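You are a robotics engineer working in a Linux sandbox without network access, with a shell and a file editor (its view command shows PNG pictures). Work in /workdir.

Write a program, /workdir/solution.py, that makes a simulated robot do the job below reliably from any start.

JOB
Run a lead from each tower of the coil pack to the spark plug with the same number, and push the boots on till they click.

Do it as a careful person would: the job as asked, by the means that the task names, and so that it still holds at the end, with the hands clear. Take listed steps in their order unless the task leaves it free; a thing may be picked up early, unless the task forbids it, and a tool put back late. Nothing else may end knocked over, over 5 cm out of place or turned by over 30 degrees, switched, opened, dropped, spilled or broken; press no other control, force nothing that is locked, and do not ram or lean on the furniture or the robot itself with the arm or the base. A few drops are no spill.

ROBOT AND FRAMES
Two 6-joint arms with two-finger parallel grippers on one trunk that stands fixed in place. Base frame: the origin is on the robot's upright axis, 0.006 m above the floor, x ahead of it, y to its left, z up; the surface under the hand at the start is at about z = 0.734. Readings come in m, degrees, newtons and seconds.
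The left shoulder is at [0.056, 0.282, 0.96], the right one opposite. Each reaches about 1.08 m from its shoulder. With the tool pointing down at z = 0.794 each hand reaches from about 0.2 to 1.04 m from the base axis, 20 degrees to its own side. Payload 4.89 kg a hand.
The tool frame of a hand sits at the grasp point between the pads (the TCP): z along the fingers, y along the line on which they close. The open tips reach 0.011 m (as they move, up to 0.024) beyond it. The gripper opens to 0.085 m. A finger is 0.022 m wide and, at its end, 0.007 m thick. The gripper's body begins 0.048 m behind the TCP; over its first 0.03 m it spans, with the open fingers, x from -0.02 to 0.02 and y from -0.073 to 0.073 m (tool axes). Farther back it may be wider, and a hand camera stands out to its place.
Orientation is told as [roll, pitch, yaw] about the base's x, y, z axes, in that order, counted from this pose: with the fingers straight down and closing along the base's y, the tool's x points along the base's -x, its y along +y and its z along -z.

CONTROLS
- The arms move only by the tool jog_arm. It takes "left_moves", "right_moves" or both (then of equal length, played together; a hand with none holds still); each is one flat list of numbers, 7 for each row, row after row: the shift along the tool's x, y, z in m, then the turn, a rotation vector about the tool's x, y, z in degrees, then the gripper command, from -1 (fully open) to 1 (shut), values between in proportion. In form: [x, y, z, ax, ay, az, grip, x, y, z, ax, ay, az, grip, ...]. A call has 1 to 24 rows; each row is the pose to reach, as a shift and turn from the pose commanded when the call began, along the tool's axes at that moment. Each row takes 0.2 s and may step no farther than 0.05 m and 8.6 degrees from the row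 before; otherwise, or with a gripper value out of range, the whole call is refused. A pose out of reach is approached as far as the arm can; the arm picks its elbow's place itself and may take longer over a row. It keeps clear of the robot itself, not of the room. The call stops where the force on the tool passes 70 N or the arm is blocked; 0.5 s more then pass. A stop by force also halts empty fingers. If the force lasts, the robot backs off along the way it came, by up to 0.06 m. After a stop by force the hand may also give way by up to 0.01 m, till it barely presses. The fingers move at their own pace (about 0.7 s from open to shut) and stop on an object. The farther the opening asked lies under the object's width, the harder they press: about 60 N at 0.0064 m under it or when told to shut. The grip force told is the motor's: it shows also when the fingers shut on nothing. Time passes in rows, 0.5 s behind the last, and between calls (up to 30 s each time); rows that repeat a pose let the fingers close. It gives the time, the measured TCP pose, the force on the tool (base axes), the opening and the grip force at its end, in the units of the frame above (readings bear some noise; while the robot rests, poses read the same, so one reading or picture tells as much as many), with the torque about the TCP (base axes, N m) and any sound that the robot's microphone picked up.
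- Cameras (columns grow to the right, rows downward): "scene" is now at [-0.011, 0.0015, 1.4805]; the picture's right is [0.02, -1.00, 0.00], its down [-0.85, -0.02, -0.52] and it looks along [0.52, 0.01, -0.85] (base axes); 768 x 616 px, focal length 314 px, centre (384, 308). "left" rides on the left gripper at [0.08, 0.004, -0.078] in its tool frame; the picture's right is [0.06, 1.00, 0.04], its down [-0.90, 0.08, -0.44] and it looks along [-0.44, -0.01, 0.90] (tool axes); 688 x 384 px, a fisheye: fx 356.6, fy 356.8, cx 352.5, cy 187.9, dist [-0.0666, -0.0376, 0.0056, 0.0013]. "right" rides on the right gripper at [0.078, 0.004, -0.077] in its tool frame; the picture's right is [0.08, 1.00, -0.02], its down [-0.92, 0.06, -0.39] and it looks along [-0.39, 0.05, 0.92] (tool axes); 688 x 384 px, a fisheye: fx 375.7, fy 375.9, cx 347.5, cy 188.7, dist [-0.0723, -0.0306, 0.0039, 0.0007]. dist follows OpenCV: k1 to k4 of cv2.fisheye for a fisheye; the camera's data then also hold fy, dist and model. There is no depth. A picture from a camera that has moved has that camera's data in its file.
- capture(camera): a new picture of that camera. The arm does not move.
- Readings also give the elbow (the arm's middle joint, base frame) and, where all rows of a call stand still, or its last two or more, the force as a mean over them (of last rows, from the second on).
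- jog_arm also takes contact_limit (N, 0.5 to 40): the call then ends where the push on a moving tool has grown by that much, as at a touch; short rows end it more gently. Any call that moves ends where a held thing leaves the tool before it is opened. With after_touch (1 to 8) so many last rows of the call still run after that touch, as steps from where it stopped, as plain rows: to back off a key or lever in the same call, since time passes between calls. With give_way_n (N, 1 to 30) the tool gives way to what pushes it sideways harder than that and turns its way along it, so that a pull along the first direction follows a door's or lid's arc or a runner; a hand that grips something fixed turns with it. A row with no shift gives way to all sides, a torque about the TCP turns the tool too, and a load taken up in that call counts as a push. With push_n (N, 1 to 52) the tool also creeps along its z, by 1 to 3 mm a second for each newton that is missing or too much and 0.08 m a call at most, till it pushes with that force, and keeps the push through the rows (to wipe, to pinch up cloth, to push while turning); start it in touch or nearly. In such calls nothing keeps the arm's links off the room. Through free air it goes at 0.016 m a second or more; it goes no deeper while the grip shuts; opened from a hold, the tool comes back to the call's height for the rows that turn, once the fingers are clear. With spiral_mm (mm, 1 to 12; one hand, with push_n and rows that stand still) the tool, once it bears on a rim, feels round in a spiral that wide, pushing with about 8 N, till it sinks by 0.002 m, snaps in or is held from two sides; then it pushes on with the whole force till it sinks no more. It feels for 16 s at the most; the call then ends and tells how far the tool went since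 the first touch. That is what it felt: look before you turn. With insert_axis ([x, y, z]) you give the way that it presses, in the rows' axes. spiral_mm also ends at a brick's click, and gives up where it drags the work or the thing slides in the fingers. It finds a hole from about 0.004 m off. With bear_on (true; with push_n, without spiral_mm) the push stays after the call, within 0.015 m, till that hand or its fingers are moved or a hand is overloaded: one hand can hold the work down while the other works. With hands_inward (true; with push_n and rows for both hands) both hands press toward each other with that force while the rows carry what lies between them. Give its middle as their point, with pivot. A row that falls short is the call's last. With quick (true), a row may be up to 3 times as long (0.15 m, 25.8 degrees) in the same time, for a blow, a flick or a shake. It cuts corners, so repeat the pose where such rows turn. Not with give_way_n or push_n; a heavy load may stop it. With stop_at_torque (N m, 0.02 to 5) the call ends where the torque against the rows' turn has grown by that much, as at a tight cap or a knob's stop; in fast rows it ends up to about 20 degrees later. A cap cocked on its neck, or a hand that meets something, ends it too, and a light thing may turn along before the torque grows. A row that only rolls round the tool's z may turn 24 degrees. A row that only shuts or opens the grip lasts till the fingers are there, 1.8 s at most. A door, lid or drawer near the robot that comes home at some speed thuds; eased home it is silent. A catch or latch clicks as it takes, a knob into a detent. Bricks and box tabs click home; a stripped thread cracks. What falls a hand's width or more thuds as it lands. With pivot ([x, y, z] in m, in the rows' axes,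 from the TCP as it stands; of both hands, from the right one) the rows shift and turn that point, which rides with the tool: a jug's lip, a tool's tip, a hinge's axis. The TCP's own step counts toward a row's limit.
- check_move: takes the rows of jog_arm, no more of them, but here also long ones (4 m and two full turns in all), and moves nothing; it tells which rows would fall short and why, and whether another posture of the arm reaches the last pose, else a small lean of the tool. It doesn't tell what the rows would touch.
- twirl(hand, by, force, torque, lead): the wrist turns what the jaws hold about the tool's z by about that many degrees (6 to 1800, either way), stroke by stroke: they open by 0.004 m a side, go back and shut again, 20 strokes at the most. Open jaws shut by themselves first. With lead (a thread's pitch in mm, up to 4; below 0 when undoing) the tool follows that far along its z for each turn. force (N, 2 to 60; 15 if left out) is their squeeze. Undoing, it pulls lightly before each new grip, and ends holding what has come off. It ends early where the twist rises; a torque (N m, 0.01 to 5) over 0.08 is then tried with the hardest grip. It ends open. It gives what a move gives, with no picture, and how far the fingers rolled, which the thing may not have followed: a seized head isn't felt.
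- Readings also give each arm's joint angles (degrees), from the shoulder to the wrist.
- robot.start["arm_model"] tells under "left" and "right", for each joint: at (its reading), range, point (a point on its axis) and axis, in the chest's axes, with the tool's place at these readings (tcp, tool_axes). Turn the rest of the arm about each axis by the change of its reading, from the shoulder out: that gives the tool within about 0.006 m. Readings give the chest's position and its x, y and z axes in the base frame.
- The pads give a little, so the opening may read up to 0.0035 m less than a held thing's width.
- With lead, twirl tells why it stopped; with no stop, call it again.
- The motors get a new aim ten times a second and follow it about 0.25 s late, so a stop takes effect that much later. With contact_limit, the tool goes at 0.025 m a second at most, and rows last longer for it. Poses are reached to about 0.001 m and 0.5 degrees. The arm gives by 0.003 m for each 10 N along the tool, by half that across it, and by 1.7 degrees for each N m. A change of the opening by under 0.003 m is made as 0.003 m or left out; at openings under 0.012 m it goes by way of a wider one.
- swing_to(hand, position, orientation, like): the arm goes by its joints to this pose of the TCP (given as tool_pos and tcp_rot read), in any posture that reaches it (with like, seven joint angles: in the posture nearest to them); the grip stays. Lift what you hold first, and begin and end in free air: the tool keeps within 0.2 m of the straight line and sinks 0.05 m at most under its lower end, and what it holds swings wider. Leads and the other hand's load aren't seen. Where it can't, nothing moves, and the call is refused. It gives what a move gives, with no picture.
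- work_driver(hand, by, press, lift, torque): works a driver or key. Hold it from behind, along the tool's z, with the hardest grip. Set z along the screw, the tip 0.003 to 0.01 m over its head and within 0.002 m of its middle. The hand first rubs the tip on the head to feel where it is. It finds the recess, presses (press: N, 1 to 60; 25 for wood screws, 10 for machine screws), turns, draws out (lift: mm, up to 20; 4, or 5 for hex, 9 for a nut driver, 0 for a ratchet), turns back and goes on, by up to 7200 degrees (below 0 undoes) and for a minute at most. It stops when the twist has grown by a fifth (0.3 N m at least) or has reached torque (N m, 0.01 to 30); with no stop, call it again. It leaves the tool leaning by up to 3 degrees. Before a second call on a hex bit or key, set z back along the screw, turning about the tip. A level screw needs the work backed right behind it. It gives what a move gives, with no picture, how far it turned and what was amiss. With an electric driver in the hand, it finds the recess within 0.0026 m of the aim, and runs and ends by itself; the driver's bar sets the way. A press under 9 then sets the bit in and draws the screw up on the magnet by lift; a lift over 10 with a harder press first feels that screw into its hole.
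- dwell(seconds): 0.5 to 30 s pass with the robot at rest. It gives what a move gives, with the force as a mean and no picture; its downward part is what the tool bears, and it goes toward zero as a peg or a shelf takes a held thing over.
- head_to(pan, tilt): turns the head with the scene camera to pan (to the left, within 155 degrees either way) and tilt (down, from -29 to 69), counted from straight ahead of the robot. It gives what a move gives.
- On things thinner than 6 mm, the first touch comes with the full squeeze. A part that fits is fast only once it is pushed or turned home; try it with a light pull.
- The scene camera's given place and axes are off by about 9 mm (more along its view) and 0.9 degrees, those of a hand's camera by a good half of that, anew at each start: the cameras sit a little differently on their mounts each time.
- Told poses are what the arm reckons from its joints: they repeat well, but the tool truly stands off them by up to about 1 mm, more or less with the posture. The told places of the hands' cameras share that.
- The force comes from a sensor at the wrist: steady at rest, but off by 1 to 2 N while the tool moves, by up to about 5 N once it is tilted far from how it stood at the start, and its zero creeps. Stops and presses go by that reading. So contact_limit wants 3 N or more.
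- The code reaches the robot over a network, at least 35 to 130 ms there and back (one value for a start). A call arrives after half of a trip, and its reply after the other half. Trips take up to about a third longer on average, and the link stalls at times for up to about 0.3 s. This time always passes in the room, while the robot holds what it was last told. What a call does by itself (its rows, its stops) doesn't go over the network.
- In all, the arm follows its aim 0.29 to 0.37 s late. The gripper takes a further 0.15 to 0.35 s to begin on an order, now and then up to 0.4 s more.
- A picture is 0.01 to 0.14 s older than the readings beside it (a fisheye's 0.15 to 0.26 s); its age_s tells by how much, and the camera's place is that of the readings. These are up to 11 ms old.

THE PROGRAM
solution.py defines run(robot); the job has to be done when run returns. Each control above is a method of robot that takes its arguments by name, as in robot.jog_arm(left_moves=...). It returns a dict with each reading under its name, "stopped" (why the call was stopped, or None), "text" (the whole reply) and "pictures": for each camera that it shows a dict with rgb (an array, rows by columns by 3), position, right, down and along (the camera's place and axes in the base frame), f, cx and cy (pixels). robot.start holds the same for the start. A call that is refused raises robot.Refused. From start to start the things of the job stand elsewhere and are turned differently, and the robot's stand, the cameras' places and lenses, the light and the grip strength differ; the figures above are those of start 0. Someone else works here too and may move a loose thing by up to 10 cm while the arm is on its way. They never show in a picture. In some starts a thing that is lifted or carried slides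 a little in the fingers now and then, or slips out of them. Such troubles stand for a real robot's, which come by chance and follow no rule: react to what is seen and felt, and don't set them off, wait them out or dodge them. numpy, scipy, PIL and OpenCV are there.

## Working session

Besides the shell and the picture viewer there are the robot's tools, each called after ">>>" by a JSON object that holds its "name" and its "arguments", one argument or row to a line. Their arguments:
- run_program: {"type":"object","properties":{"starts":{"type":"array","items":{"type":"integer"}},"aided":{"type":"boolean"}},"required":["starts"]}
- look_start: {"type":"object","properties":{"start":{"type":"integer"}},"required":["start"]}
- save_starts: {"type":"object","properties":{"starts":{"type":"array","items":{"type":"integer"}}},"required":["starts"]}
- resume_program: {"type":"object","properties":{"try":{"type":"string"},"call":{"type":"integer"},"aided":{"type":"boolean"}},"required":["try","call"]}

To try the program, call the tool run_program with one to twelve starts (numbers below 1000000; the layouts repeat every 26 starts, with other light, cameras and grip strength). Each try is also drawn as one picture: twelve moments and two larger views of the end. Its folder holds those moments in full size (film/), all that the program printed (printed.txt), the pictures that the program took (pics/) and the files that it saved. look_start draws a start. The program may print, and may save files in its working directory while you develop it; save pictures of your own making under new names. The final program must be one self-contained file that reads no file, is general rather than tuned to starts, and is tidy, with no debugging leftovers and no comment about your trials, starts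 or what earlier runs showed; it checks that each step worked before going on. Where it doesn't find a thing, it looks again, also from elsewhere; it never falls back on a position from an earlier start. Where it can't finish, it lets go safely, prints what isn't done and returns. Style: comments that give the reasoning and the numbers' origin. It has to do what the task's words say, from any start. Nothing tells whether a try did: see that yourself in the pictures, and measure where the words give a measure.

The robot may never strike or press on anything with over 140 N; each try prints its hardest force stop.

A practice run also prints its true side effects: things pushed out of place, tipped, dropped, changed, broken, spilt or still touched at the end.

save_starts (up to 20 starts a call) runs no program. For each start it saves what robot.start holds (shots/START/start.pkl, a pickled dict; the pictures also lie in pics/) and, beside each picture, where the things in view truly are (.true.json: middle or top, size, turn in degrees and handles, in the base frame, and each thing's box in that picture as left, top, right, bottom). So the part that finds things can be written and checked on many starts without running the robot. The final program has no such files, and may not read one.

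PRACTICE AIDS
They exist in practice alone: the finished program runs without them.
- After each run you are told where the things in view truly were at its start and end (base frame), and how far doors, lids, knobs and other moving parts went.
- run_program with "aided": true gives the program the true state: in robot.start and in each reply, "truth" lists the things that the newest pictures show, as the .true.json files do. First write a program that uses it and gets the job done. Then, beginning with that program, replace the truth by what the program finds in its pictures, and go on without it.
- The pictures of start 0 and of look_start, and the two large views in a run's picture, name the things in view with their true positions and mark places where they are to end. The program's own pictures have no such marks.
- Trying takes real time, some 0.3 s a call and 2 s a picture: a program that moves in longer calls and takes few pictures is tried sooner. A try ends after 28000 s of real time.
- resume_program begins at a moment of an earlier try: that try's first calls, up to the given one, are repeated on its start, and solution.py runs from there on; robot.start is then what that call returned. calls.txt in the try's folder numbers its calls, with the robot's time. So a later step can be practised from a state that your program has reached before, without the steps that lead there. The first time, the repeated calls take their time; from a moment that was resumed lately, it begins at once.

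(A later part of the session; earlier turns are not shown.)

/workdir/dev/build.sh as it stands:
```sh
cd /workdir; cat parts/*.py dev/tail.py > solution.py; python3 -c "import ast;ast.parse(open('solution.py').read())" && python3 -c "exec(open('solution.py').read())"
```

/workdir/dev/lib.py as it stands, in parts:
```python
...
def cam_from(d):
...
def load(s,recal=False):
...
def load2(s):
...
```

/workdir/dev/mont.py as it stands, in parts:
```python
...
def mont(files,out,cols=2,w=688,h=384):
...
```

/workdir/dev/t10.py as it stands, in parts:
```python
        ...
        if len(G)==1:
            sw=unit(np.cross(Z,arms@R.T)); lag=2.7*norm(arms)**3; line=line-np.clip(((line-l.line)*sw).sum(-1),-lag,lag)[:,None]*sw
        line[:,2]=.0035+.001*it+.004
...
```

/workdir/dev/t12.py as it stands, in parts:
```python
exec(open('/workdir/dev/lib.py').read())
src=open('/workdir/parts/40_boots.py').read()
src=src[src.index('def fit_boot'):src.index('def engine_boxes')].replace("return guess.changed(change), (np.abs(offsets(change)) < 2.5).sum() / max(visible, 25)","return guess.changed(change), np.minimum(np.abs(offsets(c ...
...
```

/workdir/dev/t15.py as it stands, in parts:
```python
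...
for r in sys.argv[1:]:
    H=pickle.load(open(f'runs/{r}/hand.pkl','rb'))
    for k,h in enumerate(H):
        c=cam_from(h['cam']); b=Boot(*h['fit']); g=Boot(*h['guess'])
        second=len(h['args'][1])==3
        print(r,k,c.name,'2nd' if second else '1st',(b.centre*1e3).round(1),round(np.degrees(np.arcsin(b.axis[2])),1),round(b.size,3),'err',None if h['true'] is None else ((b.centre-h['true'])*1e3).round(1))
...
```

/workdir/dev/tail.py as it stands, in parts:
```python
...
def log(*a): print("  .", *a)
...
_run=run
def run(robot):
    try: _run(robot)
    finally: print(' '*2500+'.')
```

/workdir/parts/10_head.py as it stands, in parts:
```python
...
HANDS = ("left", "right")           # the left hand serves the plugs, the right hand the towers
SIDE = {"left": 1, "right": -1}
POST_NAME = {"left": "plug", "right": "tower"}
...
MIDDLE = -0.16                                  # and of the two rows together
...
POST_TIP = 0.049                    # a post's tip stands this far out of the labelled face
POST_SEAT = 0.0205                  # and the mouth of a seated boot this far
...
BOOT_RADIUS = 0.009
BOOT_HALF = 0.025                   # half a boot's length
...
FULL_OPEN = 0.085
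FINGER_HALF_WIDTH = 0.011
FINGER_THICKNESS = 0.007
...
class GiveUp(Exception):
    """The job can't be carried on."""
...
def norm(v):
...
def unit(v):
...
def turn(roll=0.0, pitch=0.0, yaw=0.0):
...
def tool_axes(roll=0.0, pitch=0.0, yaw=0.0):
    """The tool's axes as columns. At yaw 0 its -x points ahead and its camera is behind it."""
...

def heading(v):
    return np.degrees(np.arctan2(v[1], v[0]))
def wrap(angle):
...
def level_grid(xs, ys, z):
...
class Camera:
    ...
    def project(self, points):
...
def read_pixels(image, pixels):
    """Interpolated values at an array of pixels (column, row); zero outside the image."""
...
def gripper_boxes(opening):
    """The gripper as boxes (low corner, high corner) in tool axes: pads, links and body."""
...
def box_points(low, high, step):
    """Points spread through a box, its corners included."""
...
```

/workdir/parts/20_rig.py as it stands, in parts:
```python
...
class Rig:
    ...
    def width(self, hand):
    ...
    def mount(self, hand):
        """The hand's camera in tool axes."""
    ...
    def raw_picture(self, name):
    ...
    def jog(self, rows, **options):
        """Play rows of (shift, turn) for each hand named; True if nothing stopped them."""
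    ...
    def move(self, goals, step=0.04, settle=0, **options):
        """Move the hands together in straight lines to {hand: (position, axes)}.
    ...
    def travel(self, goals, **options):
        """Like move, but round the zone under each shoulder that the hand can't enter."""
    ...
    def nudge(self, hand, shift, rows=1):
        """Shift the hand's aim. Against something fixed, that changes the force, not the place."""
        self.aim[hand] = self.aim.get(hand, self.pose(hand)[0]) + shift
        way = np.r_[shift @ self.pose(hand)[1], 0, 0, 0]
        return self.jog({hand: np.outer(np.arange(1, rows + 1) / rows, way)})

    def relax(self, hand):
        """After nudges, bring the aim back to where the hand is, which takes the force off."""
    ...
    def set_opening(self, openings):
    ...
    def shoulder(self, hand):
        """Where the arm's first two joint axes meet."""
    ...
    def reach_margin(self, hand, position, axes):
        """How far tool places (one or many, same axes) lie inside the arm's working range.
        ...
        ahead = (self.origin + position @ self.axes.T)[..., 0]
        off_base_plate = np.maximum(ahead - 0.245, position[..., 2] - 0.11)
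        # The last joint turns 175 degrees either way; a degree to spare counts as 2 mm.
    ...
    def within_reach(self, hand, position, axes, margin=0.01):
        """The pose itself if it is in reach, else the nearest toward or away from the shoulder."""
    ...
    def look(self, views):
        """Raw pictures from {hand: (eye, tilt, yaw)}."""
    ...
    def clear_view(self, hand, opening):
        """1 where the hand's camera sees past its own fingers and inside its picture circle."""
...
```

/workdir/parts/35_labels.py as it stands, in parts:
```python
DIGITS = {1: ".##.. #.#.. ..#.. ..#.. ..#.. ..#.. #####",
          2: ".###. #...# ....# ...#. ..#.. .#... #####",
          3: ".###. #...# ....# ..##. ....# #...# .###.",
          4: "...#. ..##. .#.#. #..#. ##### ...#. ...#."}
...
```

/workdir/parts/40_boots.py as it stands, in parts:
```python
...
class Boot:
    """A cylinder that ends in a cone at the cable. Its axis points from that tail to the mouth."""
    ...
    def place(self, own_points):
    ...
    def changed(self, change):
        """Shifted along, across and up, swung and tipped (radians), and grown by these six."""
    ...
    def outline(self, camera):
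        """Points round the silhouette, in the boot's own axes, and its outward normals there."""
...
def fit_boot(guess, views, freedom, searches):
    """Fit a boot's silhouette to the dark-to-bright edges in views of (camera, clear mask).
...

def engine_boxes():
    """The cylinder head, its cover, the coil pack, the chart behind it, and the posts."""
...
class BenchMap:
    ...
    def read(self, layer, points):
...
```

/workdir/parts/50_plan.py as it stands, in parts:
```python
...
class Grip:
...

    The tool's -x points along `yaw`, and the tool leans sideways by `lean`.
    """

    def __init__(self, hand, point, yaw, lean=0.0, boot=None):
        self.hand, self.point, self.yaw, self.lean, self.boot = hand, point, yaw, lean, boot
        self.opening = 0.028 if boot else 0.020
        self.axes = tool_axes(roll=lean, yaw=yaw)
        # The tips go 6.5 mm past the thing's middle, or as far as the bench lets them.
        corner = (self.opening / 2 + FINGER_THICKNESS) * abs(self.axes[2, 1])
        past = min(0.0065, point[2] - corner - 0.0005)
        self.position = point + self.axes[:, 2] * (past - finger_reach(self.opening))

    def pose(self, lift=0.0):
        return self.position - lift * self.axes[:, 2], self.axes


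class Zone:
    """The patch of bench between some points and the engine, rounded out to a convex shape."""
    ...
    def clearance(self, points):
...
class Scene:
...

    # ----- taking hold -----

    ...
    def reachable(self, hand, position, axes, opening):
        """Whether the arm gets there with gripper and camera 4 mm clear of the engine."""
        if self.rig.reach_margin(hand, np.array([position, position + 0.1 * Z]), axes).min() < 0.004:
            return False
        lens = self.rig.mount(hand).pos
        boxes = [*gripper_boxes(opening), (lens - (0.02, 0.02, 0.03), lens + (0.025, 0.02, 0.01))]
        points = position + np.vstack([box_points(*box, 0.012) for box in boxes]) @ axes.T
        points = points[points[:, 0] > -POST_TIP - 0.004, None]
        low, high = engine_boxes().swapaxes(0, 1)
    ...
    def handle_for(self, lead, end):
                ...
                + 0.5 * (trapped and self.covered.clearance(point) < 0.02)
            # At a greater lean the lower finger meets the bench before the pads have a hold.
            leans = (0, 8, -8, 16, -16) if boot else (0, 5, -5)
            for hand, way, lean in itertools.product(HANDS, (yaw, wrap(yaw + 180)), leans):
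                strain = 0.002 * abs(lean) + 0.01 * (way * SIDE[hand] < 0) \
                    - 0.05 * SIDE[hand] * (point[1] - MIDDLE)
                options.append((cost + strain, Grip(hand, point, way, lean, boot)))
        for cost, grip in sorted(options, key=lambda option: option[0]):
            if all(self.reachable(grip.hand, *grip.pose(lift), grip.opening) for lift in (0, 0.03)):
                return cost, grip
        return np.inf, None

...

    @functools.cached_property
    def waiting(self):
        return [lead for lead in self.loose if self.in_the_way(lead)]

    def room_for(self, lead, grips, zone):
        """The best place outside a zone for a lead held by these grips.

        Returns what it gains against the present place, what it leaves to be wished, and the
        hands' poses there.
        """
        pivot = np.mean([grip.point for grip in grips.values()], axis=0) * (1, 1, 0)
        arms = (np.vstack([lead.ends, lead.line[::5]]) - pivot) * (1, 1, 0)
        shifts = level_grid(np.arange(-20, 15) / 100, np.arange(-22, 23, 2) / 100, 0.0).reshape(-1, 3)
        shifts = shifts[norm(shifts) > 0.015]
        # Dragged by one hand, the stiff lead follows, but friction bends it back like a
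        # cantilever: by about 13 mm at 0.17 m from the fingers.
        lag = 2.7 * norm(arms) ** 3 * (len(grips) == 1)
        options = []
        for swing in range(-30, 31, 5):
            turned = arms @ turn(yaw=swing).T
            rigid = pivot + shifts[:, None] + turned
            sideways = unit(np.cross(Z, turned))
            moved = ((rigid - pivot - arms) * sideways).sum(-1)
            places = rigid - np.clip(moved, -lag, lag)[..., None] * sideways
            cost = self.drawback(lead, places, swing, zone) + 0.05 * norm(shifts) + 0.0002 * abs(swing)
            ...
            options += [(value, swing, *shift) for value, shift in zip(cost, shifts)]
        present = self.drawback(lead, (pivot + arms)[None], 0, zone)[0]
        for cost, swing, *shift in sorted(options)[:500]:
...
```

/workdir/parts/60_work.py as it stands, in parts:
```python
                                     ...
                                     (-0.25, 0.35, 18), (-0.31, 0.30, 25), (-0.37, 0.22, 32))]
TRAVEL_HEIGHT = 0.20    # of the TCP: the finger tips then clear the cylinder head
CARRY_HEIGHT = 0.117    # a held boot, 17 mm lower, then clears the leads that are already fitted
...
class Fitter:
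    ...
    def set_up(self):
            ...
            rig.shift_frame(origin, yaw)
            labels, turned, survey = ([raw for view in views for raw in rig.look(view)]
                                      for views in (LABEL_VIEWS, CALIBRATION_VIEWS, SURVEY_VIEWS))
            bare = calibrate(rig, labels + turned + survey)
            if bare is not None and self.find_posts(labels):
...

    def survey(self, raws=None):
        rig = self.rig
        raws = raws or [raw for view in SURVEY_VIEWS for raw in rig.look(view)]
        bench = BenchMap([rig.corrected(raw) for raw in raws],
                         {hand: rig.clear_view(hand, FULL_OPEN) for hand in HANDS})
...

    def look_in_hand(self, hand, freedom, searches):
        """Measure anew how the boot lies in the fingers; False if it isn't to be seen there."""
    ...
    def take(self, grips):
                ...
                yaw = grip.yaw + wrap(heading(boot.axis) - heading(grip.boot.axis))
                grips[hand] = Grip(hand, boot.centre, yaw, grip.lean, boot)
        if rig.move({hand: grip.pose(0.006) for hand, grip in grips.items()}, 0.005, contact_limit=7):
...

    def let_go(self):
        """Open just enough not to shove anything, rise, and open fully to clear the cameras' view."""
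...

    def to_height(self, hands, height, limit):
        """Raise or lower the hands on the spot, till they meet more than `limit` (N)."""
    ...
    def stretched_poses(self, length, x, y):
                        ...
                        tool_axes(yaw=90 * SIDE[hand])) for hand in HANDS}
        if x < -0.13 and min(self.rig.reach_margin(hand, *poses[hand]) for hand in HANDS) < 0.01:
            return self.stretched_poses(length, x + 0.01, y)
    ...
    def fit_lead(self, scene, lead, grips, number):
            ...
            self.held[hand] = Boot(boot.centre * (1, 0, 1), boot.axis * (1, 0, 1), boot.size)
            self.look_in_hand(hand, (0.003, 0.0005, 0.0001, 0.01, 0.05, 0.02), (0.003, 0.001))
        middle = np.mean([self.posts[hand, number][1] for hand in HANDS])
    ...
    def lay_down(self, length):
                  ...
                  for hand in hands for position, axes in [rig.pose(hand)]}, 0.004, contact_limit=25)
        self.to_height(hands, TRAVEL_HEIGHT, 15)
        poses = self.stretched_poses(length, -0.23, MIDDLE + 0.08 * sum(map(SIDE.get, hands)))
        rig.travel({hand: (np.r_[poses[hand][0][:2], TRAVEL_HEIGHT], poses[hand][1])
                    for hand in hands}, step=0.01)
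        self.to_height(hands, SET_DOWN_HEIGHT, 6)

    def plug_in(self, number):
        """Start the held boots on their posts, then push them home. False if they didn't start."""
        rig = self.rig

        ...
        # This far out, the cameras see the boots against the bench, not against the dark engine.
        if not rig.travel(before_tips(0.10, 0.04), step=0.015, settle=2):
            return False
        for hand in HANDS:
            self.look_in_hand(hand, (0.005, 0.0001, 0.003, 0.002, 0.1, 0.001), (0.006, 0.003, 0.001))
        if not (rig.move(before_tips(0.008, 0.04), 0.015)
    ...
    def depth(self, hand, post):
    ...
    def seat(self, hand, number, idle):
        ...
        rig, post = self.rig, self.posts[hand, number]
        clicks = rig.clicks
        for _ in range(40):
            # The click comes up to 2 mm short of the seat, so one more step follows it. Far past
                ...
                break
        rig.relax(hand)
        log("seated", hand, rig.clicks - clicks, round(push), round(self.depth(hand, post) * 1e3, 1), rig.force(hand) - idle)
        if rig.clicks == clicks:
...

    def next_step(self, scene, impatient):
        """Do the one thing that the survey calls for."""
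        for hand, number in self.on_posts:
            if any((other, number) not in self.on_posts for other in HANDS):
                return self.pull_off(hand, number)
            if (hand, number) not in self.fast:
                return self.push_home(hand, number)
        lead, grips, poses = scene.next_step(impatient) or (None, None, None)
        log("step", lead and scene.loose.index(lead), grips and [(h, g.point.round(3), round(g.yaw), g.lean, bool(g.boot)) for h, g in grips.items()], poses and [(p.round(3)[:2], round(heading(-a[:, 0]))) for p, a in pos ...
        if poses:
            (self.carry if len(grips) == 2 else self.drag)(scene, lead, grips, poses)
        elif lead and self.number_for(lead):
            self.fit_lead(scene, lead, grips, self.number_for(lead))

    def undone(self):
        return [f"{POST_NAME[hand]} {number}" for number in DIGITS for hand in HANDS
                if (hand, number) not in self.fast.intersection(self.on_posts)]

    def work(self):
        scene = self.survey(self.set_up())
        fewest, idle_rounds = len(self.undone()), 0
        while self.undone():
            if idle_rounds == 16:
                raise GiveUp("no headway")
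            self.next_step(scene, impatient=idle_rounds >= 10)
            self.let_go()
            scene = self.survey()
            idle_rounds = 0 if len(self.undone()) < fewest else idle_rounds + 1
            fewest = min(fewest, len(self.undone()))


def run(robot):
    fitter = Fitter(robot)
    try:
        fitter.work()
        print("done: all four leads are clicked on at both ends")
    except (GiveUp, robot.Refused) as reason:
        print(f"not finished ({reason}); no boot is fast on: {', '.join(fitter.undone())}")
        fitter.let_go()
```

```bash
cd /workdir && cut -c1-250 runs/019_start19/printed.txt | head; python3 -c "
import sys;sys.path.insert(0,'dev')
from mont import mont
import glob,cv2
p=sorted(glob.glob('runs/019_start19/pics/*scene.png'))[-4:];l=sorted(glob.glob('runs/019_start19/pics/*left.png'))[-4:]
mont([cv2.imread(f)[170:420,180:560] for f in p]+l,'view/a.jpg',4,480,310)"
```

```text
  . [[-0.23, 0.221, 0.009], [-0.279, -0.298, 0.009], [-0.284, -0.015, 0.013], [-0.252, -0.424, 0.009], [-0.155, 0.25, 0.009], [-0.136, -0.272, 0.009], [-0.269, 0.097, 0.009], [-0.12, -0.232, 0.011]]
  . [[-0.23, 0.221, 0.009], [-0.279, -0.298, 0.009], [-0.285, -0.008, 0.015], [-0.252, -0.425, 0.009], [-0.155, 0.25, 0.009], [-0.132, -0.273, 0.009], [-0.269, 0.097, 0.009], [-0.118, -0.235, 0.011]]
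  . [[-0.23, 0.221, 0.009], [-0.279, -0.298, 0.009], [-0.299, -0.01, 0.11], [-0.252, -0.423, 0.009], [-0.157, 0.25, 0.009], [-0.146, -0.269, 0.012], [-0.268, 0.097, 0.009], [-0.144, -0.236, 0.013]]
  . REPLY 83.0 None ['heard: thud'] [('left', array([-0.31  , -0.0128,  0.1968]), array([ 0.6,  0.1, -0.7]), 0.0281)]
  . [[-0.23, 0.221, 0.009], [-0.279, -0.298, 0.009], [-0.274, 0.043, 0.013], [-0.251, -0.419, 0.009], [-0.159, 0.252, 0.009], [-0.156, -0.275, 0.01], [-0.27, 0.099, 0.009], [-0.146, -0.241, 0.011]]
                                                                                                                                                                                                                                                          
```

View /workdir/view/a.jpg

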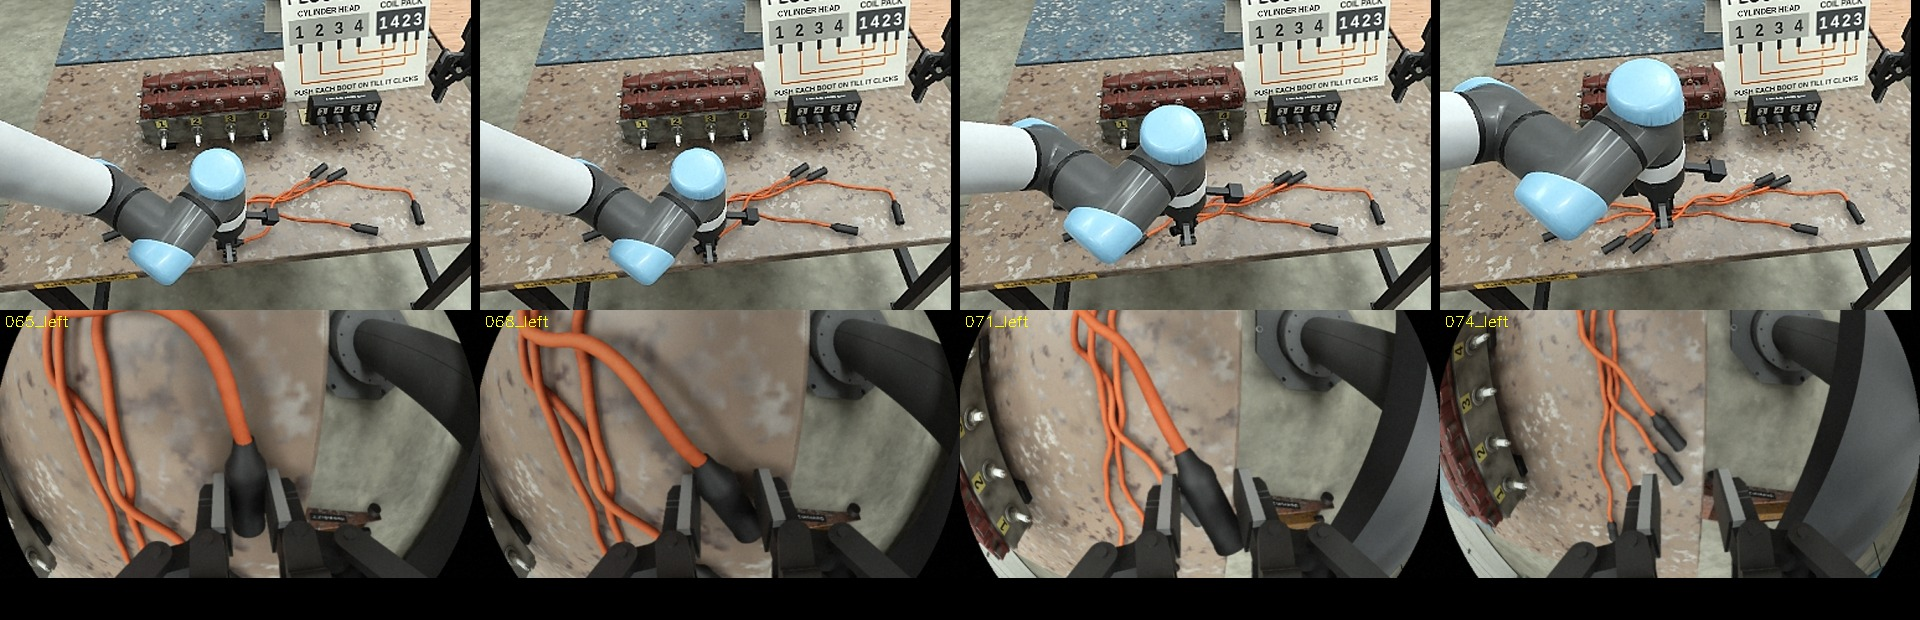

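```bash
cd /workdir && cat > dev/t17.py <<'EOF'
exec(open('/workdir/dev/lib.py').read())
rig,cams,L,b=load2(18); ims=[]
for k in (1,3,5,13):
    c=cams[k]; im=cv2.resize(np.ascontiguousarray(c.rgb[...,::-1]),None,fx=1.4,fy=1.4,interpolation=cv2.INTER_CUBIC)
    for lo,hi in engine_boxes()[:4]:
        P=box_points(lo,hi,1.)
        for a,q in itertools.combinations(P,2):
            if (a!=q).sum()==1: cv2.polylines(im,[(c.project(np.linspace(a,q,20))*1.4*8).astype(np.int32)],False,(0,255,0),1,16,3)
    ims.append(im)
mont(ims,'view/a.jpg',2,963,538)
EOF
python3 dev/t17.py
```

```text
(no output)
```

View /workdir/view/a.jpg

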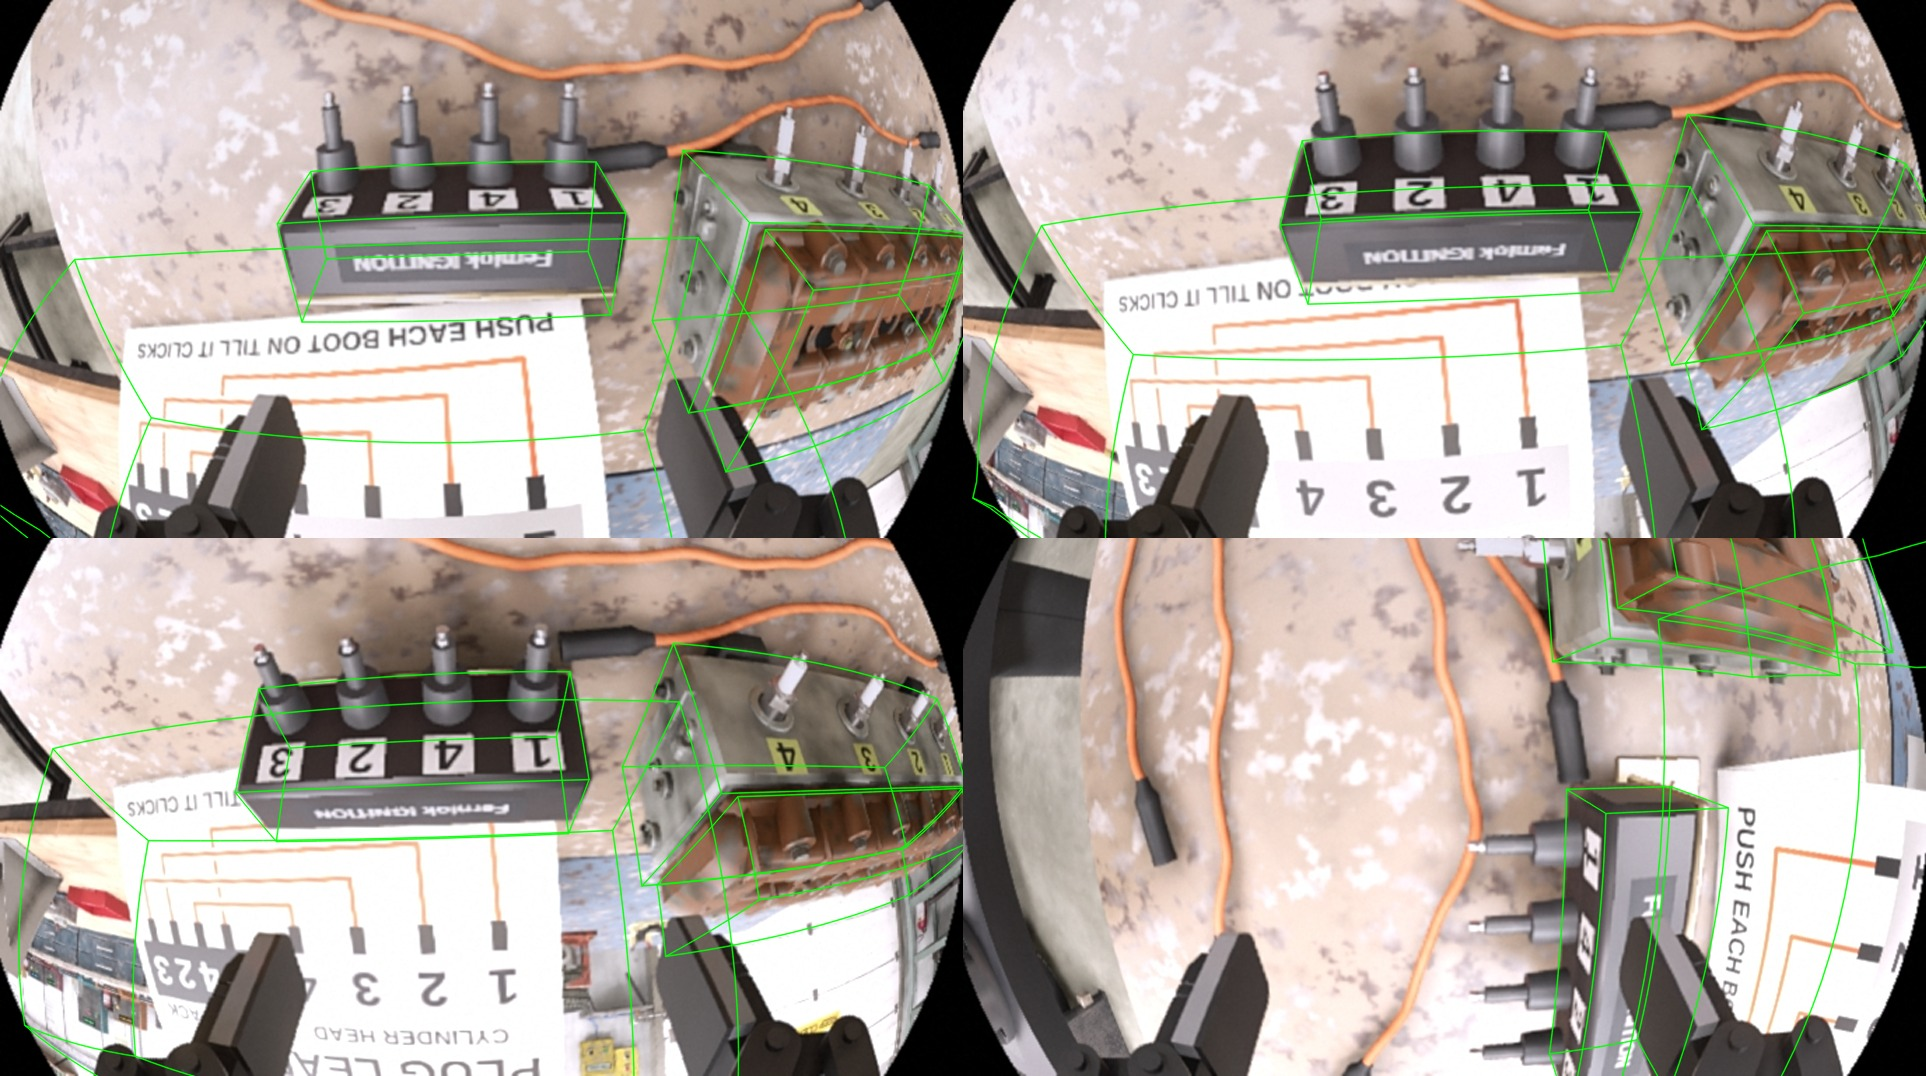

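```bash
cd /workdir && cp -r parts cache/parts_v2 && python3 - <<'EOF'
import re
def sub(f,a,b):
    s=open(f).read(); assert s.count(a)==1,(f,a,s.count(a)); open(f,'w').write(s.replace(a,b))
P='parts/50_plan.py'; W='parts/60_work.py'; R='parts/20_rig.py'
sub(P,'''    The tool's -x points along `yaw`, and the tool leans sideways by `lean`.
    """

    def __init__(self, hand, point, yaw, lean=0.0, boot=None):
        self.hand, self.point, self.yaw, self.lean, self.boot = hand, point, yaw, lean, boot
        self.opening = 0.028 if boot else 0.020
        self.axes = tool_axes(roll=lean, yaw=yaw)
        # The tips go 6.5 mm past the thing's middle, or as far as the bench lets them.
        corner = (self.opening / 2 + FINGER_THICKNESS) * abs(self.axes[2, 1])
        past = min(0.0065, point[2] - corner - 0.0005)
''','''    The tool's -x points along `yaw`. It leans by `tilt`: sideways, and away from its camera.
    """

    def __init__(self, hand, point, yaw, tilt=(0, 0), boot=None):
        self.hand, self.point, self.yaw, self.tilt, self.boot = hand, point, yaw, tilt, boot
        self.opening = 0.028 if boot else 0.020
        self.axes = tool_axes(*tilt, yaw)
        # The tips go 6.5 mm past the thing's middle, or as far as the bench lets them.
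        corner = np.abs(self.axes[2, :2]) @ (FINGER_HALF_WIDTH, self.opening / 2 + FINGER_THICKNESS)
        past = min(0.0065, (point[2] - corner - 0.0005) / -self.axes[2, 2])
''')
sub(P,'''        return self.position - lift * self.axes[:, 2], self.axes
''','''        return drawn_back(self.position, self.axes, lift)
''')
sub('parts/10_head.py','''def heading(v):''','''def drawn_back(position, axes, lift):
    """A tool pose drawn back along the fingers till it is `lift` higher."""
    return position + lift * axes[:, 2] / axes[2, 2], axes


def heading(v):''')
sub(P,'''        if self.rig.reach_margin(hand, np.array([position, position + 0.1 * Z]), axes).min() < 0.004:
            return False
        lens = self.rig.mount(hand).pos
        boxes = [*gripper_boxes(opening), (lens - (0.02, 0.02, 0.03), lens + (0.025, 0.02, 0.01))]
        points = position + np.vstack([box_points(*box, 0.012) for box in boxes]) @ axes.T
        points''','''        if self.rig.reach_margin(hand, np.array([position, position + 0.1 * Z]), axes).min() < 0.004:
            return False
        points = position + hand_points(opening, tuple(self.rig.told_mount[hand].pos)) @ axes.T
        points''')
sub(P,'''class Zone:''','''@functools.cache
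def hand_points(opening, lens):
    """Points all through the gripper and its camera's housing, in tool axes."""
    housing = np.add(lens, [(-0.02, -0.02, -0.03), (0.025, 0.02, 0.01)])
    return np.vstack([box_points(*box, 0.012) for box in (*gripper_boxes(opening), housing)])


class Zone:''')
sub('parts/40_boots.py','def engine_boxes():','@functools.cache\ndef engine_boxes():')
sub(P,'''            # At a greater lean the lower finger meets the bench before the pads have a hold.
            leans = (0, 8, -8, 16, -16) if boot else (0, 5, -5)
            for hand, way, lean in itertools.product(HANDS, (yaw, wrap(yaw + 180)), leans):
                strain = 0.002 * abs(lean) + 0.01 * (way * SIDE[hand] < 0) \\
                    - 0.05 * SIDE[hand] * (point[1] - MIDDLE)
                options.append((cost + strain, Grip(hand, point, way, lean, boot)))
        for cost, grip in sorted(options, key=lambda option: option[0]):
            if all(self.reachable(grip.hand, *grip.pose(lift), grip.opening) for lift in (0, 0.03)):
                return cost, grip
''','''            # At a greater tilt a finger meets the bench before the pads have a hold.
            tilts = [(0, 8, -8, 16, -16), (0, 10, 20, 30)] if boot else [(0, 5, -5), (0, 8, 16)]
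            for hand, way, *tilt in itertools.product(HANDS, (yaw, wrap(yaw + 180)), *tilts):
                strain = 0.003 * np.abs(tilt).sum() + 0.01 * (way * SIDE[hand] < 0) \\
                    - 0.05 * SIDE[hand] * (point[1] - MIDDLE)
                options.append((cost + strain, Grip(hand, point, way, tilt, boot)))
        for cost, grip in sorted(options, key=lambda option: option[0]):
            if all(self.reachable(grip.hand, *grip.pose(lift), grip.opening)
                   for lift in (0, 0.03, 0.06)):
                return cost, grip
''')
sub(R,"ahead - 0.245","ahead - 0.222")
sub(R,'''        self.aim[hand] = self.aim.get(hand, self.pose(hand)[0]) + shift
        way = np.r_[shift @ self.pose(hand)[1], 0, 0, 0]
        return self.jog({hand: np.outer(np.arange(1, rows + 1) / rows, way)})
''','''        aim = self.aim.get(hand, self.pose(hand)[0]) + shift
        way = np.r_[shift @ self.pose(hand)[1], 0, 0, 0]
        went = self.jog({hand: np.outer(np.arange(1, rows + 1) / rows, way)})
        self.aim[hand] = aim if went else self.pose(hand)[0]     # after a stop the arm gives way
        return went
''')
s=open(P).read()
a=s.index("        pivot = np.mean([grip.point"); b=s.index("        present = self.drawback")
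s=s[:a]+'''        pivot = np.mean([grip.point for grip in grips.values()], axis=0) * (1, 1, 0)
        arms = (np.vstack([lead.ends, lead.line[::5]]) - pivot) * (1, 1, 0)
        shifts = level_grid(np.arange(-20, 15) / 100, np.arange(-22, 23, 2) / 100, 0.0).reshape(-1, 3)
        shifts = shifts[norm(shifts) > 0.015]
        options = []
        for swing in range(-30, 31, 5):
            if len(grips) == 2:
                places = pivot + shifts[:, None] + arms @ turn(yaw=swing).T
                cost = 0.05 * norm(shifts) + 0.0002 * abs(swing)
            else:
                places, cost = self.dragged(pivot, arms, shifts, swing)
            cost += self.drawback(lead, places, swing, zone)
            options += [(value, swing, *shift) for value, shift in zip(cost, shifts)]
'''+s[b:]
s=s.replace('''    def room_for(self''','''    def dragged(self, pivot, arms, shifts, swing):
        """Where a lead's points end for each of many shifts of one hand, and how unsure that is.

        A limp lead would trail like a towed cart (a tractrix). This one is stiff, and friction
        bends it back only as far as a cantilever: by about 16 mm at 0.17 m from the fingers.
        """
        length, distance = norm(arms), norm(shifts)[:, None]
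        bearing = np.arctan2(arms[:, 1], arms[:, 0])
        askew = bearing - np.arctan2(-shifts[:, 1:2], -shifts[:, :1])
        trail = 2 * np.arctan(np.tan(askew / 2) * np.exp(-distance / (length + 1e-6))) - askew
        lag = np.clip(np.radians(wrap(np.degrees(trail) - swing)), *np.outer((-3.2, 3.2), length ** 2))
        bearing = bearing + np.radians(swing) + lag
        places = pivot + shifts[:, None] \\
            + length[:, None] * np.dstack([np.cos(bearing), np.sin(bearing), 0 * bearing])
        # A long end that is pushed buckles, to either side; that must not be over the bench's edge.
        pushed = np.clip(length - norm(arms - shifts[:, None]), 0, None) * (length / 0.3) ** 2
        by_edge = np.minimum(places[..., 0], (pivot + arms)[:, 0]) < self.edges[0] + 0.05
        doubt = (pushed * (0.3 + 3 * by_edge) + 0.03 * np.abs(lag)).max(1) + 0.08 * distance[:, 0]
        if self.fitted:
            doubt += np.maximum(0.04 - self.covered.clearance(pivot + shifts), 0)
        return places, doubt

    def room_for(self''')
open(P,'w').write(s)
sub(W,"grips[hand] = Grip(hand, boot.centre, yaw, grip.lean, boot)","grips[hand] = Grip(hand, boot.centre, yaw, grip.tilt, boot)")
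sub(W,"round(g.yaw), g.lean,","round(g.yaw), g.tilt,")
sub('dev/t10.py','''        sw=unit(np.cross(Z,arms@R.T)); lag=2.7*norm(arms)**3; line=line-np.clip(((line-l.line)*sw).sum(-1),-lag,lag)[:,None]*sw''','''        line=sc.dragged(piv*(1,1,0),arms,((P[h][0]+R@(g.point-g.position)-piv)*(1,1,0))[None],heading(R[:,0]))[0][0]
        if V: print('drag',h,g.point,round(g.yaw),g.tilt,bool(g.boot),P[h][0]-g.position,round(heading(R[:,0])))
        if any(g.tilt): out.append(str(g.tilt).replace(' ',''))''')
EOF
(python3 dev/t10.py $(seq 0 13) > /tmp/a.txt & python3 dev/t10.py -b $(seq 14 25) > /tmp/b.txt; wait); cat /tmp/a.txt /tmp/b.txt; python3 dev/t10.py -v 0 9 18 19 | grep drag
```

```text
0 10 [] d1 P1 d2 d3 d1 P1 d0 F0 F1 F3 F2 
1 9 [] P2 P3 P1 d3 P2 P3 d0 F0 F2 F1 F3 
2 3 [(1, 2)] P3 d0 F0 F3 F2 F1 
3 3 [] P2 P1 [16,10] d0 F0 F3 F1 F2 
4 7 [(0, 3)] [-16,0] d2 P2 d1 F1 F2 F3 F0 
5 11 [(2, 0)] P3 d1 d0 P0 d2 P2 d0 d1 P1 F0 F2 F3 F1 
6 11 [(0, 3), (3, 2)] P1 d0 P0 [-16,10] d2 P2 [-5,0] d3 [0,10] d3 F3 F2 F0 F1 
7 4 [(0, 1), (2, 1)] P3 d1 P0 F2 F0 F1 F3 
8 9 [] P1 P2 d3 P3 d0 F0 F3 F2 F1 
9 8 [(2, 1)] P1 d0 P0 [0,8] d3 F3 F0 F1 F2 
10 10 [] P1 P3 [-16,0] d2 P2 d0 F0 F2 F1 F3 
11 6 [(0, 3)] P2 P1 d3 P3 d0 F0 F1 F3 F2 
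12 11 [(1, 0), (1, 3)] d0 P0 [-16,0] d3 P3 P0 P3 d1 F1 F0 F2 F3 
13 7 [] P1 P3 [-16,10] d2 P2 d0 [-8,0] d0 F0 F3 F1 F2 
14 4 [] P1 d3 F3 F0 F1 F2 
15 3 [] P1 d2 F2 F0 F1 F3 
16 6 [(1, 3)] P3 P1 P2 [-8,0] d0 F0 F2 F3 F1 
17 11 [] d2 P2 [-16,30] d1 P1 d0 F0 F1 F2 F3 
18 7 [] P3 P2 [-16,10] d0 F0 F2 F3 F1 
19 3 [(1, 2), (2, 0), (2, 3), (3, 0), (3, 2)] d0 [-8,0] d3 P3 F2 F3 F0 F1 
20 4 [] P2 P1 d0 F0 F1 F2 F3 
21 7 [] P3 [-8,0] d2 [-16,0] d1 P1 [-5,8] d0 F0 F1 F3 F2 
22 4 [(2, 0)] P0 [8,0] d1 [16,0] d2 F2 F0 F3 F1 
23 2 [(0, 3)] P3 F2 F0 F3 [-8,0] d1 F1 
24 4 [] P0 P3 [-16,30] d1 F1 F3 F0 d2 F2 
25 3 [] P1 P2 P3 F0 F3 F1 F2 
drag left [-0.167  0.09   0.009] 106 [0, 0] False [-0.01   0.06   0.003] 0
drag left [-0.193  0.194  0.009] 111 (0, 0) True [ 0.036 -0.038  0.003] -10
drag left [-0.246 -0.44   0.009] -73 [0, 0] True [ 0.13  -0.06   0.003] 20
drag right [-0.261  0.252  0.009] -68 [0, 0] True [0.09  0.02  0.003] -25
drag left [-0.149  0.11   0.009] 96 [0, 0] False [0.01  0.02  0.003] 0
drag left [-0.147  0.177  0.009] 101 (0, 0) True [-0.099 -0.065  0.003] 15
drag left [-0.081 -0.015  0.004] 116 [0, 0] False [-0.07   0.06   0.008] -20
drag left [-0.121  0.109  0.009] 76 (0, 0) True [-0.143 -0.079  0.003] 25
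drag right [-0.306  0.256  0.011] 72 [0, 0] True [0.14  0.    0.001] 15
drag left [-0.166  0.256  0.009] 87 (0, 0) True [ 0.021 -0.024  0.003] -5
drag left [-0.042 -0.221  0.005] 95 [0, 8] False [-0.159 -0.1    0.007] -10
drag left [-0.2    0.175  0.01 ] 90 (0, 0) True [-0.01  -0.04   0.002] 0
drag left [-0.168  0.031  0.009] 127 (0, 0) True [-0.069 -0.059  0.003] -5
drag left [-0.05   0.16   0.011] 103 [-16, 10] True [-0.128  0.143  0.001] -30
drag left [-0.166 -0.004  0.008] 94 [0, 0] False [-0.06  -0.02   0.004] -15
drag left [-0.104  0.127  0.01 ] 77 [-8, 0] True [-0.02   0.019  0.002] 30
drag left [-0.124  0.147  0.009] 108 (0, 0) True [-0.146 -0.154  0.003] 15
```

View /workdir/view/a.jpg

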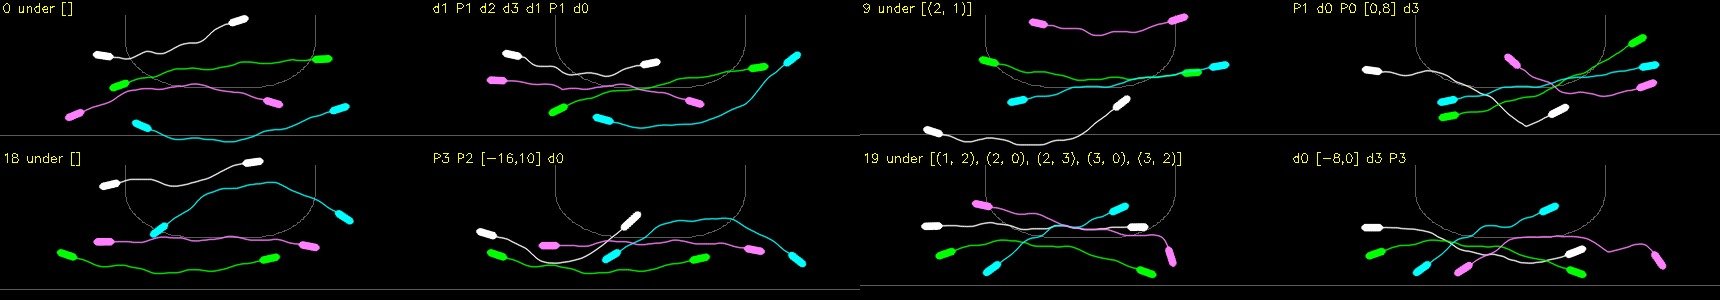

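```bash
cd /workdir && cat > dev/ed.py <<'EOF'
def sub(f,a,b):
    s=open(f).read(); assert s.count(a)==1,(f,a,s.count(a)); open(f,'w').write(s.replace(a,b))
def between(f,a,b,new):
    s=open(f).read(); i=s.index(a); j=s.index(b,i) if b else len(s); open(f,'w').write(s[:i]+new+s[j:])
H='parts/10_head.py'; R='parts/20_rig.py'; E='parts/30_engine.py'; LB='parts/35_labels.py'; B='parts/40_boots.py'; L='parts/45_leads.py'; P='parts/50_plan.py'; W='parts/60_work.py'
EOF
python3 - <<'EOF'
exec(open('dev/ed.py').read())
sub(P,'''                strain = 0.003 * np.abs(tilt).sum() + 0.01 * (way * SIDE[hand] < 0) \\
                    - 0.05 * SIDE[hand] * (point[1] - MIDDLE)
''','''                across = SIDE[hand] * (self.rig.shoulder(hand) - point)[1]
                strain = 0.003 * np.abs(tilt).sum() + 0.01 * (way * SIDE[hand] < 0) \\
                    + max(0.05 * across, across - 0.45)     # farther across, the arms would meet
''')
between(W,"    def look_in_hand","    # ----- taking hold",'''    def look_in_hand(self, hand, freedom):
        """Measure anew how the boot lies in the fingers."""
        camera = self.rig.mount(hand)
        camera.rgb = self.rig.raw_picture(hand).rgb
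        views = [(camera, self.rig.clear_view(hand, self.rig.width(hand)))]
        # A wide search can catch on something dark behind the boot, so it has to do clearly better.
        near, wide = (fit_boot(self.held[hand], views, freedom, searches)
                      for searches in ((0.0015, 0.001), (0.006, 0.003, 0.001)))
        boot, found = wide if wide[1] > near[1] + 0.07 else near
        log("in hand", hand, boot.centre, boot.axis, round(boot.size, 3), round(near[1], 2), round(wide[1], 2))
        if found > 0.6:
            self.held[hand] = boot

''')
sub(W,"self.look_in_hand(hand, (0.003, 0.0005, 0.0001, 0.01, 0.05, 0.02), (0.003, 0.001))","self.look_in_hand(hand, (0.003, 0.0005, 0.0001, 0.01, 0.05, 0.02))")
sub(W,"self.look_in_hand(hand, (0.005, 0.0001, 0.003, 0.002, 0.1, 0.001), (0.006, 0.003, 0.001))","self.look_in_hand(hand, (0.005, 0.0001, 0.003, 0.002, 0.1, 0.001))")
sub(W,"        if not rig.travel(before_tips(0.10, 0.04), step=0.015, settle=2):\n",'''        if not rig.travel({hand: rig.within_reach(hand, *pose) for hand, pose
                           in before_tips(0.125, 0.04).items()}, step=0.015, settle=2):
''')
between(W,"    def let_go","    def to_height",'''    def rise(self, heights, step):
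        """Draw the hands back along their fingers till they are at least at {hand: height}."""
        rig = self.rig
        lifts = {hand: height - rig.pose(hand)[0][2] for hand, height in heights.items()}
        goals = {hand: drawn_back(*rig.pose(hand), lift) for hand, lift in lifts.items() if lift > 0.01}
        if goals:
            rig.move(goals, step)

    def let_go(self):
        """Release whatever is held, and go up to where the open fingers hide little.

        At first the fingers open only a little, so as to shove nothing. But a bent cable can then
        wedge its boot askew between the pads, so they open wide once they are a boot's height up.
        """
        rig = self.rig
        shut = [hand for hand in HANDS if rig.opening[hand] == 0]
        if shut:
            rig.set_opening({hand: rig.width(hand) + 0.01 for hand in shut})
            self.rise({hand: rig.pose(hand)[0][2] + 2 * BOOT_RADIUS for hand in shut}, 0.009)
            rig.set_opening(dict.fromkeys(shut, 2 * BOOT_HALF + 0.006))
        self.held = {}
        self.rise(dict.fromkeys(HANDS, CARRY_HEIGHT), 0.015)
        self.rise(dict.fromkeys(HANDS, TRAVEL_HEIGHT), 0.04)
        rig.opening = dict.fromkeys(HANDS, FULL_OPEN)
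        rig.travel({hand: rig.within_reach(hand, np.array([-0.14, MIDDLE + 0.26 * SIDE[hand], 0.22]),
                                           tool_axes()) for hand in HANDS})

''')
between(W,"        clicks = rig.clicks\n","        rig.relax(hand)\n        log(",'''        clicks, push = rig.clicks, 0.0
        for _ in range(40):
            # The click comes up to 2 mm short of the seat, so one more step follows it. Far past
            # the seat it is the fingers that slide. The arm gives 0.15 mm for each N, so steps
            # are cut to stay under the 70 N at which the robot would stop by itself.
            last = rig.clicks > clicks
            push = self.advance(hand, min(0.0025, (64 - push) * 0.00015), idle)
            if last or push > 60 or rig.reply["stopped"] \\
                    or self.depth(hand, post) > POST_TIP - POST_SEAT + 0.006:
                break
''')
between(W,"        self.to_height(hands, TRAVEL_HEIGHT, 15)\n","    def plug_in",'''        self.to_height(hands, TRAVEL_HEIGHT, 15)
        # A single hand goes on outward as it comes down, so that the loose end is never pushed.
        for out, height in ((0.09, TRAVEL_HEIGHT), (0.16, 0.05)):
            poses = self.stretched_poses(length, -0.22, MIDDLE + out * sum(map(SIDE.get, hands)))
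            rig.travel({hand: (np.r_[poses[hand][0][:2], height], poses[hand][1])
                        for hand in hands}, step=0.01)
        self.to_height(hands, SET_DOWN_HEIGHT, 6)

''')
sub(W,"        if x < -0.13 and min(","        if x < -0.13 and min(")
sub(W,'''    def survey(self, raws=None):
        rig = self.rig
        raws = raws or [raw for view in SURVEY_VIEWS for raw in rig.look(view)]
''','''    def pictures(self, views):
        return [raw for view in views for raw in self.rig.look(view)]

    def survey(self, raws):
        """The Scene that these pictures show."""
        rig = self.rig
''')
sub(W,'''            labels, turned, survey = ([raw for view in views for raw in rig.look(view)]
                                      for views in (LABEL_VIEWS, CALIBRATION_VIEWS, SURVEY_VIEWS))
''','''            labels, turned, survey = map(self.pictures, (LABEL_VIEWS, CALIBRATION_VIEWS, SURVEY_VIEWS))
''')
sub(W,'''TRAVEL_HEIGHT = 0.20 ''','''# If those leave nothing to be done, a second look goes under the engine and farther out.
SEARCH_VIEWS = [{hand: ((x, MIDDLE + SIDE[hand] * out, z), tilt, 0) for hand in HANDS}
                for x, out, z, tilt in ((-0.30, 0.17, 0.22, 45), (-0.24, 0.28, 0.22, 35),
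                                        (-0.30, 0.48, 0.30, 22), (-0.20, 0.52, 0.30, 10),
                                        (-0.10, 0.48, 0.30, -5))]
TRAVEL_HEIGHT = 0.20 ''')
between(W,"    def next_step(self, scene","def run(robot)",'''    def next_step(self, scene, impatient):
        """Do the one thing that the survey calls for; False if it shows nothing that can be done."""
        for hand, number in sorted(self.on_posts):
            if any((other, number) not in self.on_posts for other in HANDS):
                self.pull_off(hand, number)
                return True
            if (hand, number) not in self.fast:
                self.push_home(hand, number)
                return True
        lead, grips, poses = scene.next_step(impatient) or (None, None, None)
        log("step", lead and scene.loose.index(lead), grips and [(h, g.point.round(3), round(g.yaw), g.tilt, bool(g.boot)) for h, g in grips.items()], poses and [(p.round(3)[:2], round(heading(-a[:, 0]))) for p, a in poses.values()])
        if poses:
            (self.carry if len(grips) == 2 else self.drag)(scene, lead, grips, poses)
        elif lead and self.number_for(lead):
            self.fit_lead(scene, lead, grips, self.number_for(lead))
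        else:
            return False
        return True

    def undone(self):
        return [f"{POST_NAME[hand]} {number}" for number in DIGITS for hand in HANDS
                if (hand, number) not in self.fast.intersection(self.on_posts)]

    def work(self):
        scene = self.survey(self.set_up())
        fewest, idle_rounds, searches = len(self.undone()), 0, 0
        while self.undone():
            # Clearing a tangle takes up to ten rounds before the first lead goes on.
            if idle_rounds == 20:
                raise GiveUp("no headway")
            searches = 0 if self.next_step(scene, impatient=idle_rounds >= 13) else searches + 1
            if searches == 3:
                raise GiveUp("no lead was found that a hand can take")
            self.let_go()
            scene = self.survey(self.pictures(SURVEY_VIEWS + SEARCH_VIEWS * bool(searches)))
            idle_rounds = 0 if len(self.undone()) < fewest else idle_rounds + 1
            fewest = min(fewest, len(self.undone()))


''')
sub('dev/t15.py',"second=len(h['args'][1])==3","second=h['args'][0][0]>.004")
sub('dev/tail.py',"    try: _run(robot)","    pickle.dump(robot.start,open('start.pkl','wb'))\n    try: _run(robot)")
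EOF
cat > dev/t18.py <<'EOF'
exec(open('/workdir/dev/lib.py').read())
rng=np.random.default_rng(0); E={0:[],1:[],2:[]}
for r in sys.argv[1:]:
    H=pickle.load(open(f'runs/{r}/hand.pkl','rb'))
    for k,h in enumerate(H):
        if h['args'][0][0]<.004: continue
        c=cam_from(h['cam']); g=Boot(*h['guess'])
        rig=Rig.__new__(Rig); rig.mount=lambda hand:c; views=[(c,rig.clear_view(c.name,h['width']))]
        for lvl in (0,1,1,1,2,2,2):
            g2=g.changed(lvl*rng.uniform(-1,1,6)*(.004,0,.0015,0,.12,0))
            near,wide=(fit_boot(g2,views,h['args'][0],s) for s in ((0.0015, 0.001), (0.006, 0.003, 0.001)))
            b,f=wide if wide[1]>near[1]+.07 else near
            e=np.r_[(b.mouth-g.mouth)[[0,2]]*1e3,np.degrees(b.axis[2]-g.axis[2])]; E[lvl].append(e)
            if lvl==0 and (abs(e[2])>3 or f<.75): print(r,k,e.round(1),round(near[1],2),round(wide[1],2))
for l in E: print(l,np.percentile(np.abs(E[l]),[50,90,100],axis=0).round(1).tolist())
EOF
python3 dev/t18.py 015_start2 015_start12 015_start19;  python3 dev/t10.py -v 0 9 | grep "drag.*\] \[.*\] [TF]"
```

```text
015_start2 3 [-1.  -2.2 -4.5] 0.68 0.6
015_start2 10 [  0.9 -10.5 -12.2] 0.69 0.76
015_start2 11 [-0.8 -0.5 -2.4] 0.74 0.74
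015_start2 14 [-0.5  0.   1. ] 0.68 0.71
015_start2 15 [-1.  -0.6 -2.5] 0.64 0.56
015_start2 18 [ 0.2 -0.7 -0.1] 0.71 0.75
015_start12 7 [-0.5 -0.1 -1. ] 0.68 0.71
015_start12 11 [-0.6  0.1 -0.8] 0.71 0.68
015_start12 15 [-0.2 -0.1 -0.3] 0.68 0.61
015_start19 10 [-0.9  0.1 -0.4] 0.72 0.72
0 [[0.6, 0.1, 0.9], [1.0, 1.0, 2.5], [1.2, 10.5, 12.2]]
1 [[0.6, 0.3, 1.3], [1.3, 1.4, 3.4], [1.9, 10.2, 13.2]]
2 [[1.0, 0.6, 2.2], [2.4, 2.1, 6.8], [3.5, 10.2, 13.5]]
```

```bash
cd /workdir && cat > dev/t19.py <<'EOF'
exec(open('/workdir/dev/lib.py').read())
ims=[]
for d in (-2,0):
  for r,k in (('015_start2',3),('015_start2',10),('015_start2',15),('015_start12',15),('015_start19',10)):
    h=pickle.load(open(f'runs/{r}/hand.pkl','rb'))[k+d]; c=cam_from(h['cam']); b=Boot(*h['fit' if d else 'guess'])
    rig=Rig.__new__(Rig); rig.mount=lambda hand:c; cl=rig.clear_view(c.name,h['width'])
    p=c.project(b.centre).astype(int)-(60,105); im=cv2.resize(((c.rgb[p[1]:p[1]+200,p[0]:p[0]+120,::-1]/255)**.7*255).astype(np.uint8),None,fx=2.6,fy=2.6,interpolation=cv2.INTER_CUBIC)
    px=c.project(b.place(b.outline(c)[0]))
    for q,s in zip(px,read_pixels(cl,px)):
        if s>.99: cv2.circle(im,((q-p+.5)*2.6).astype(int),1,(0,255,0),-1)
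    ims.append(im)
mont(ims,'view/a.jpg',5,312,500)
EOF
python3 dev/t19.py
```

```text
(no output)
```

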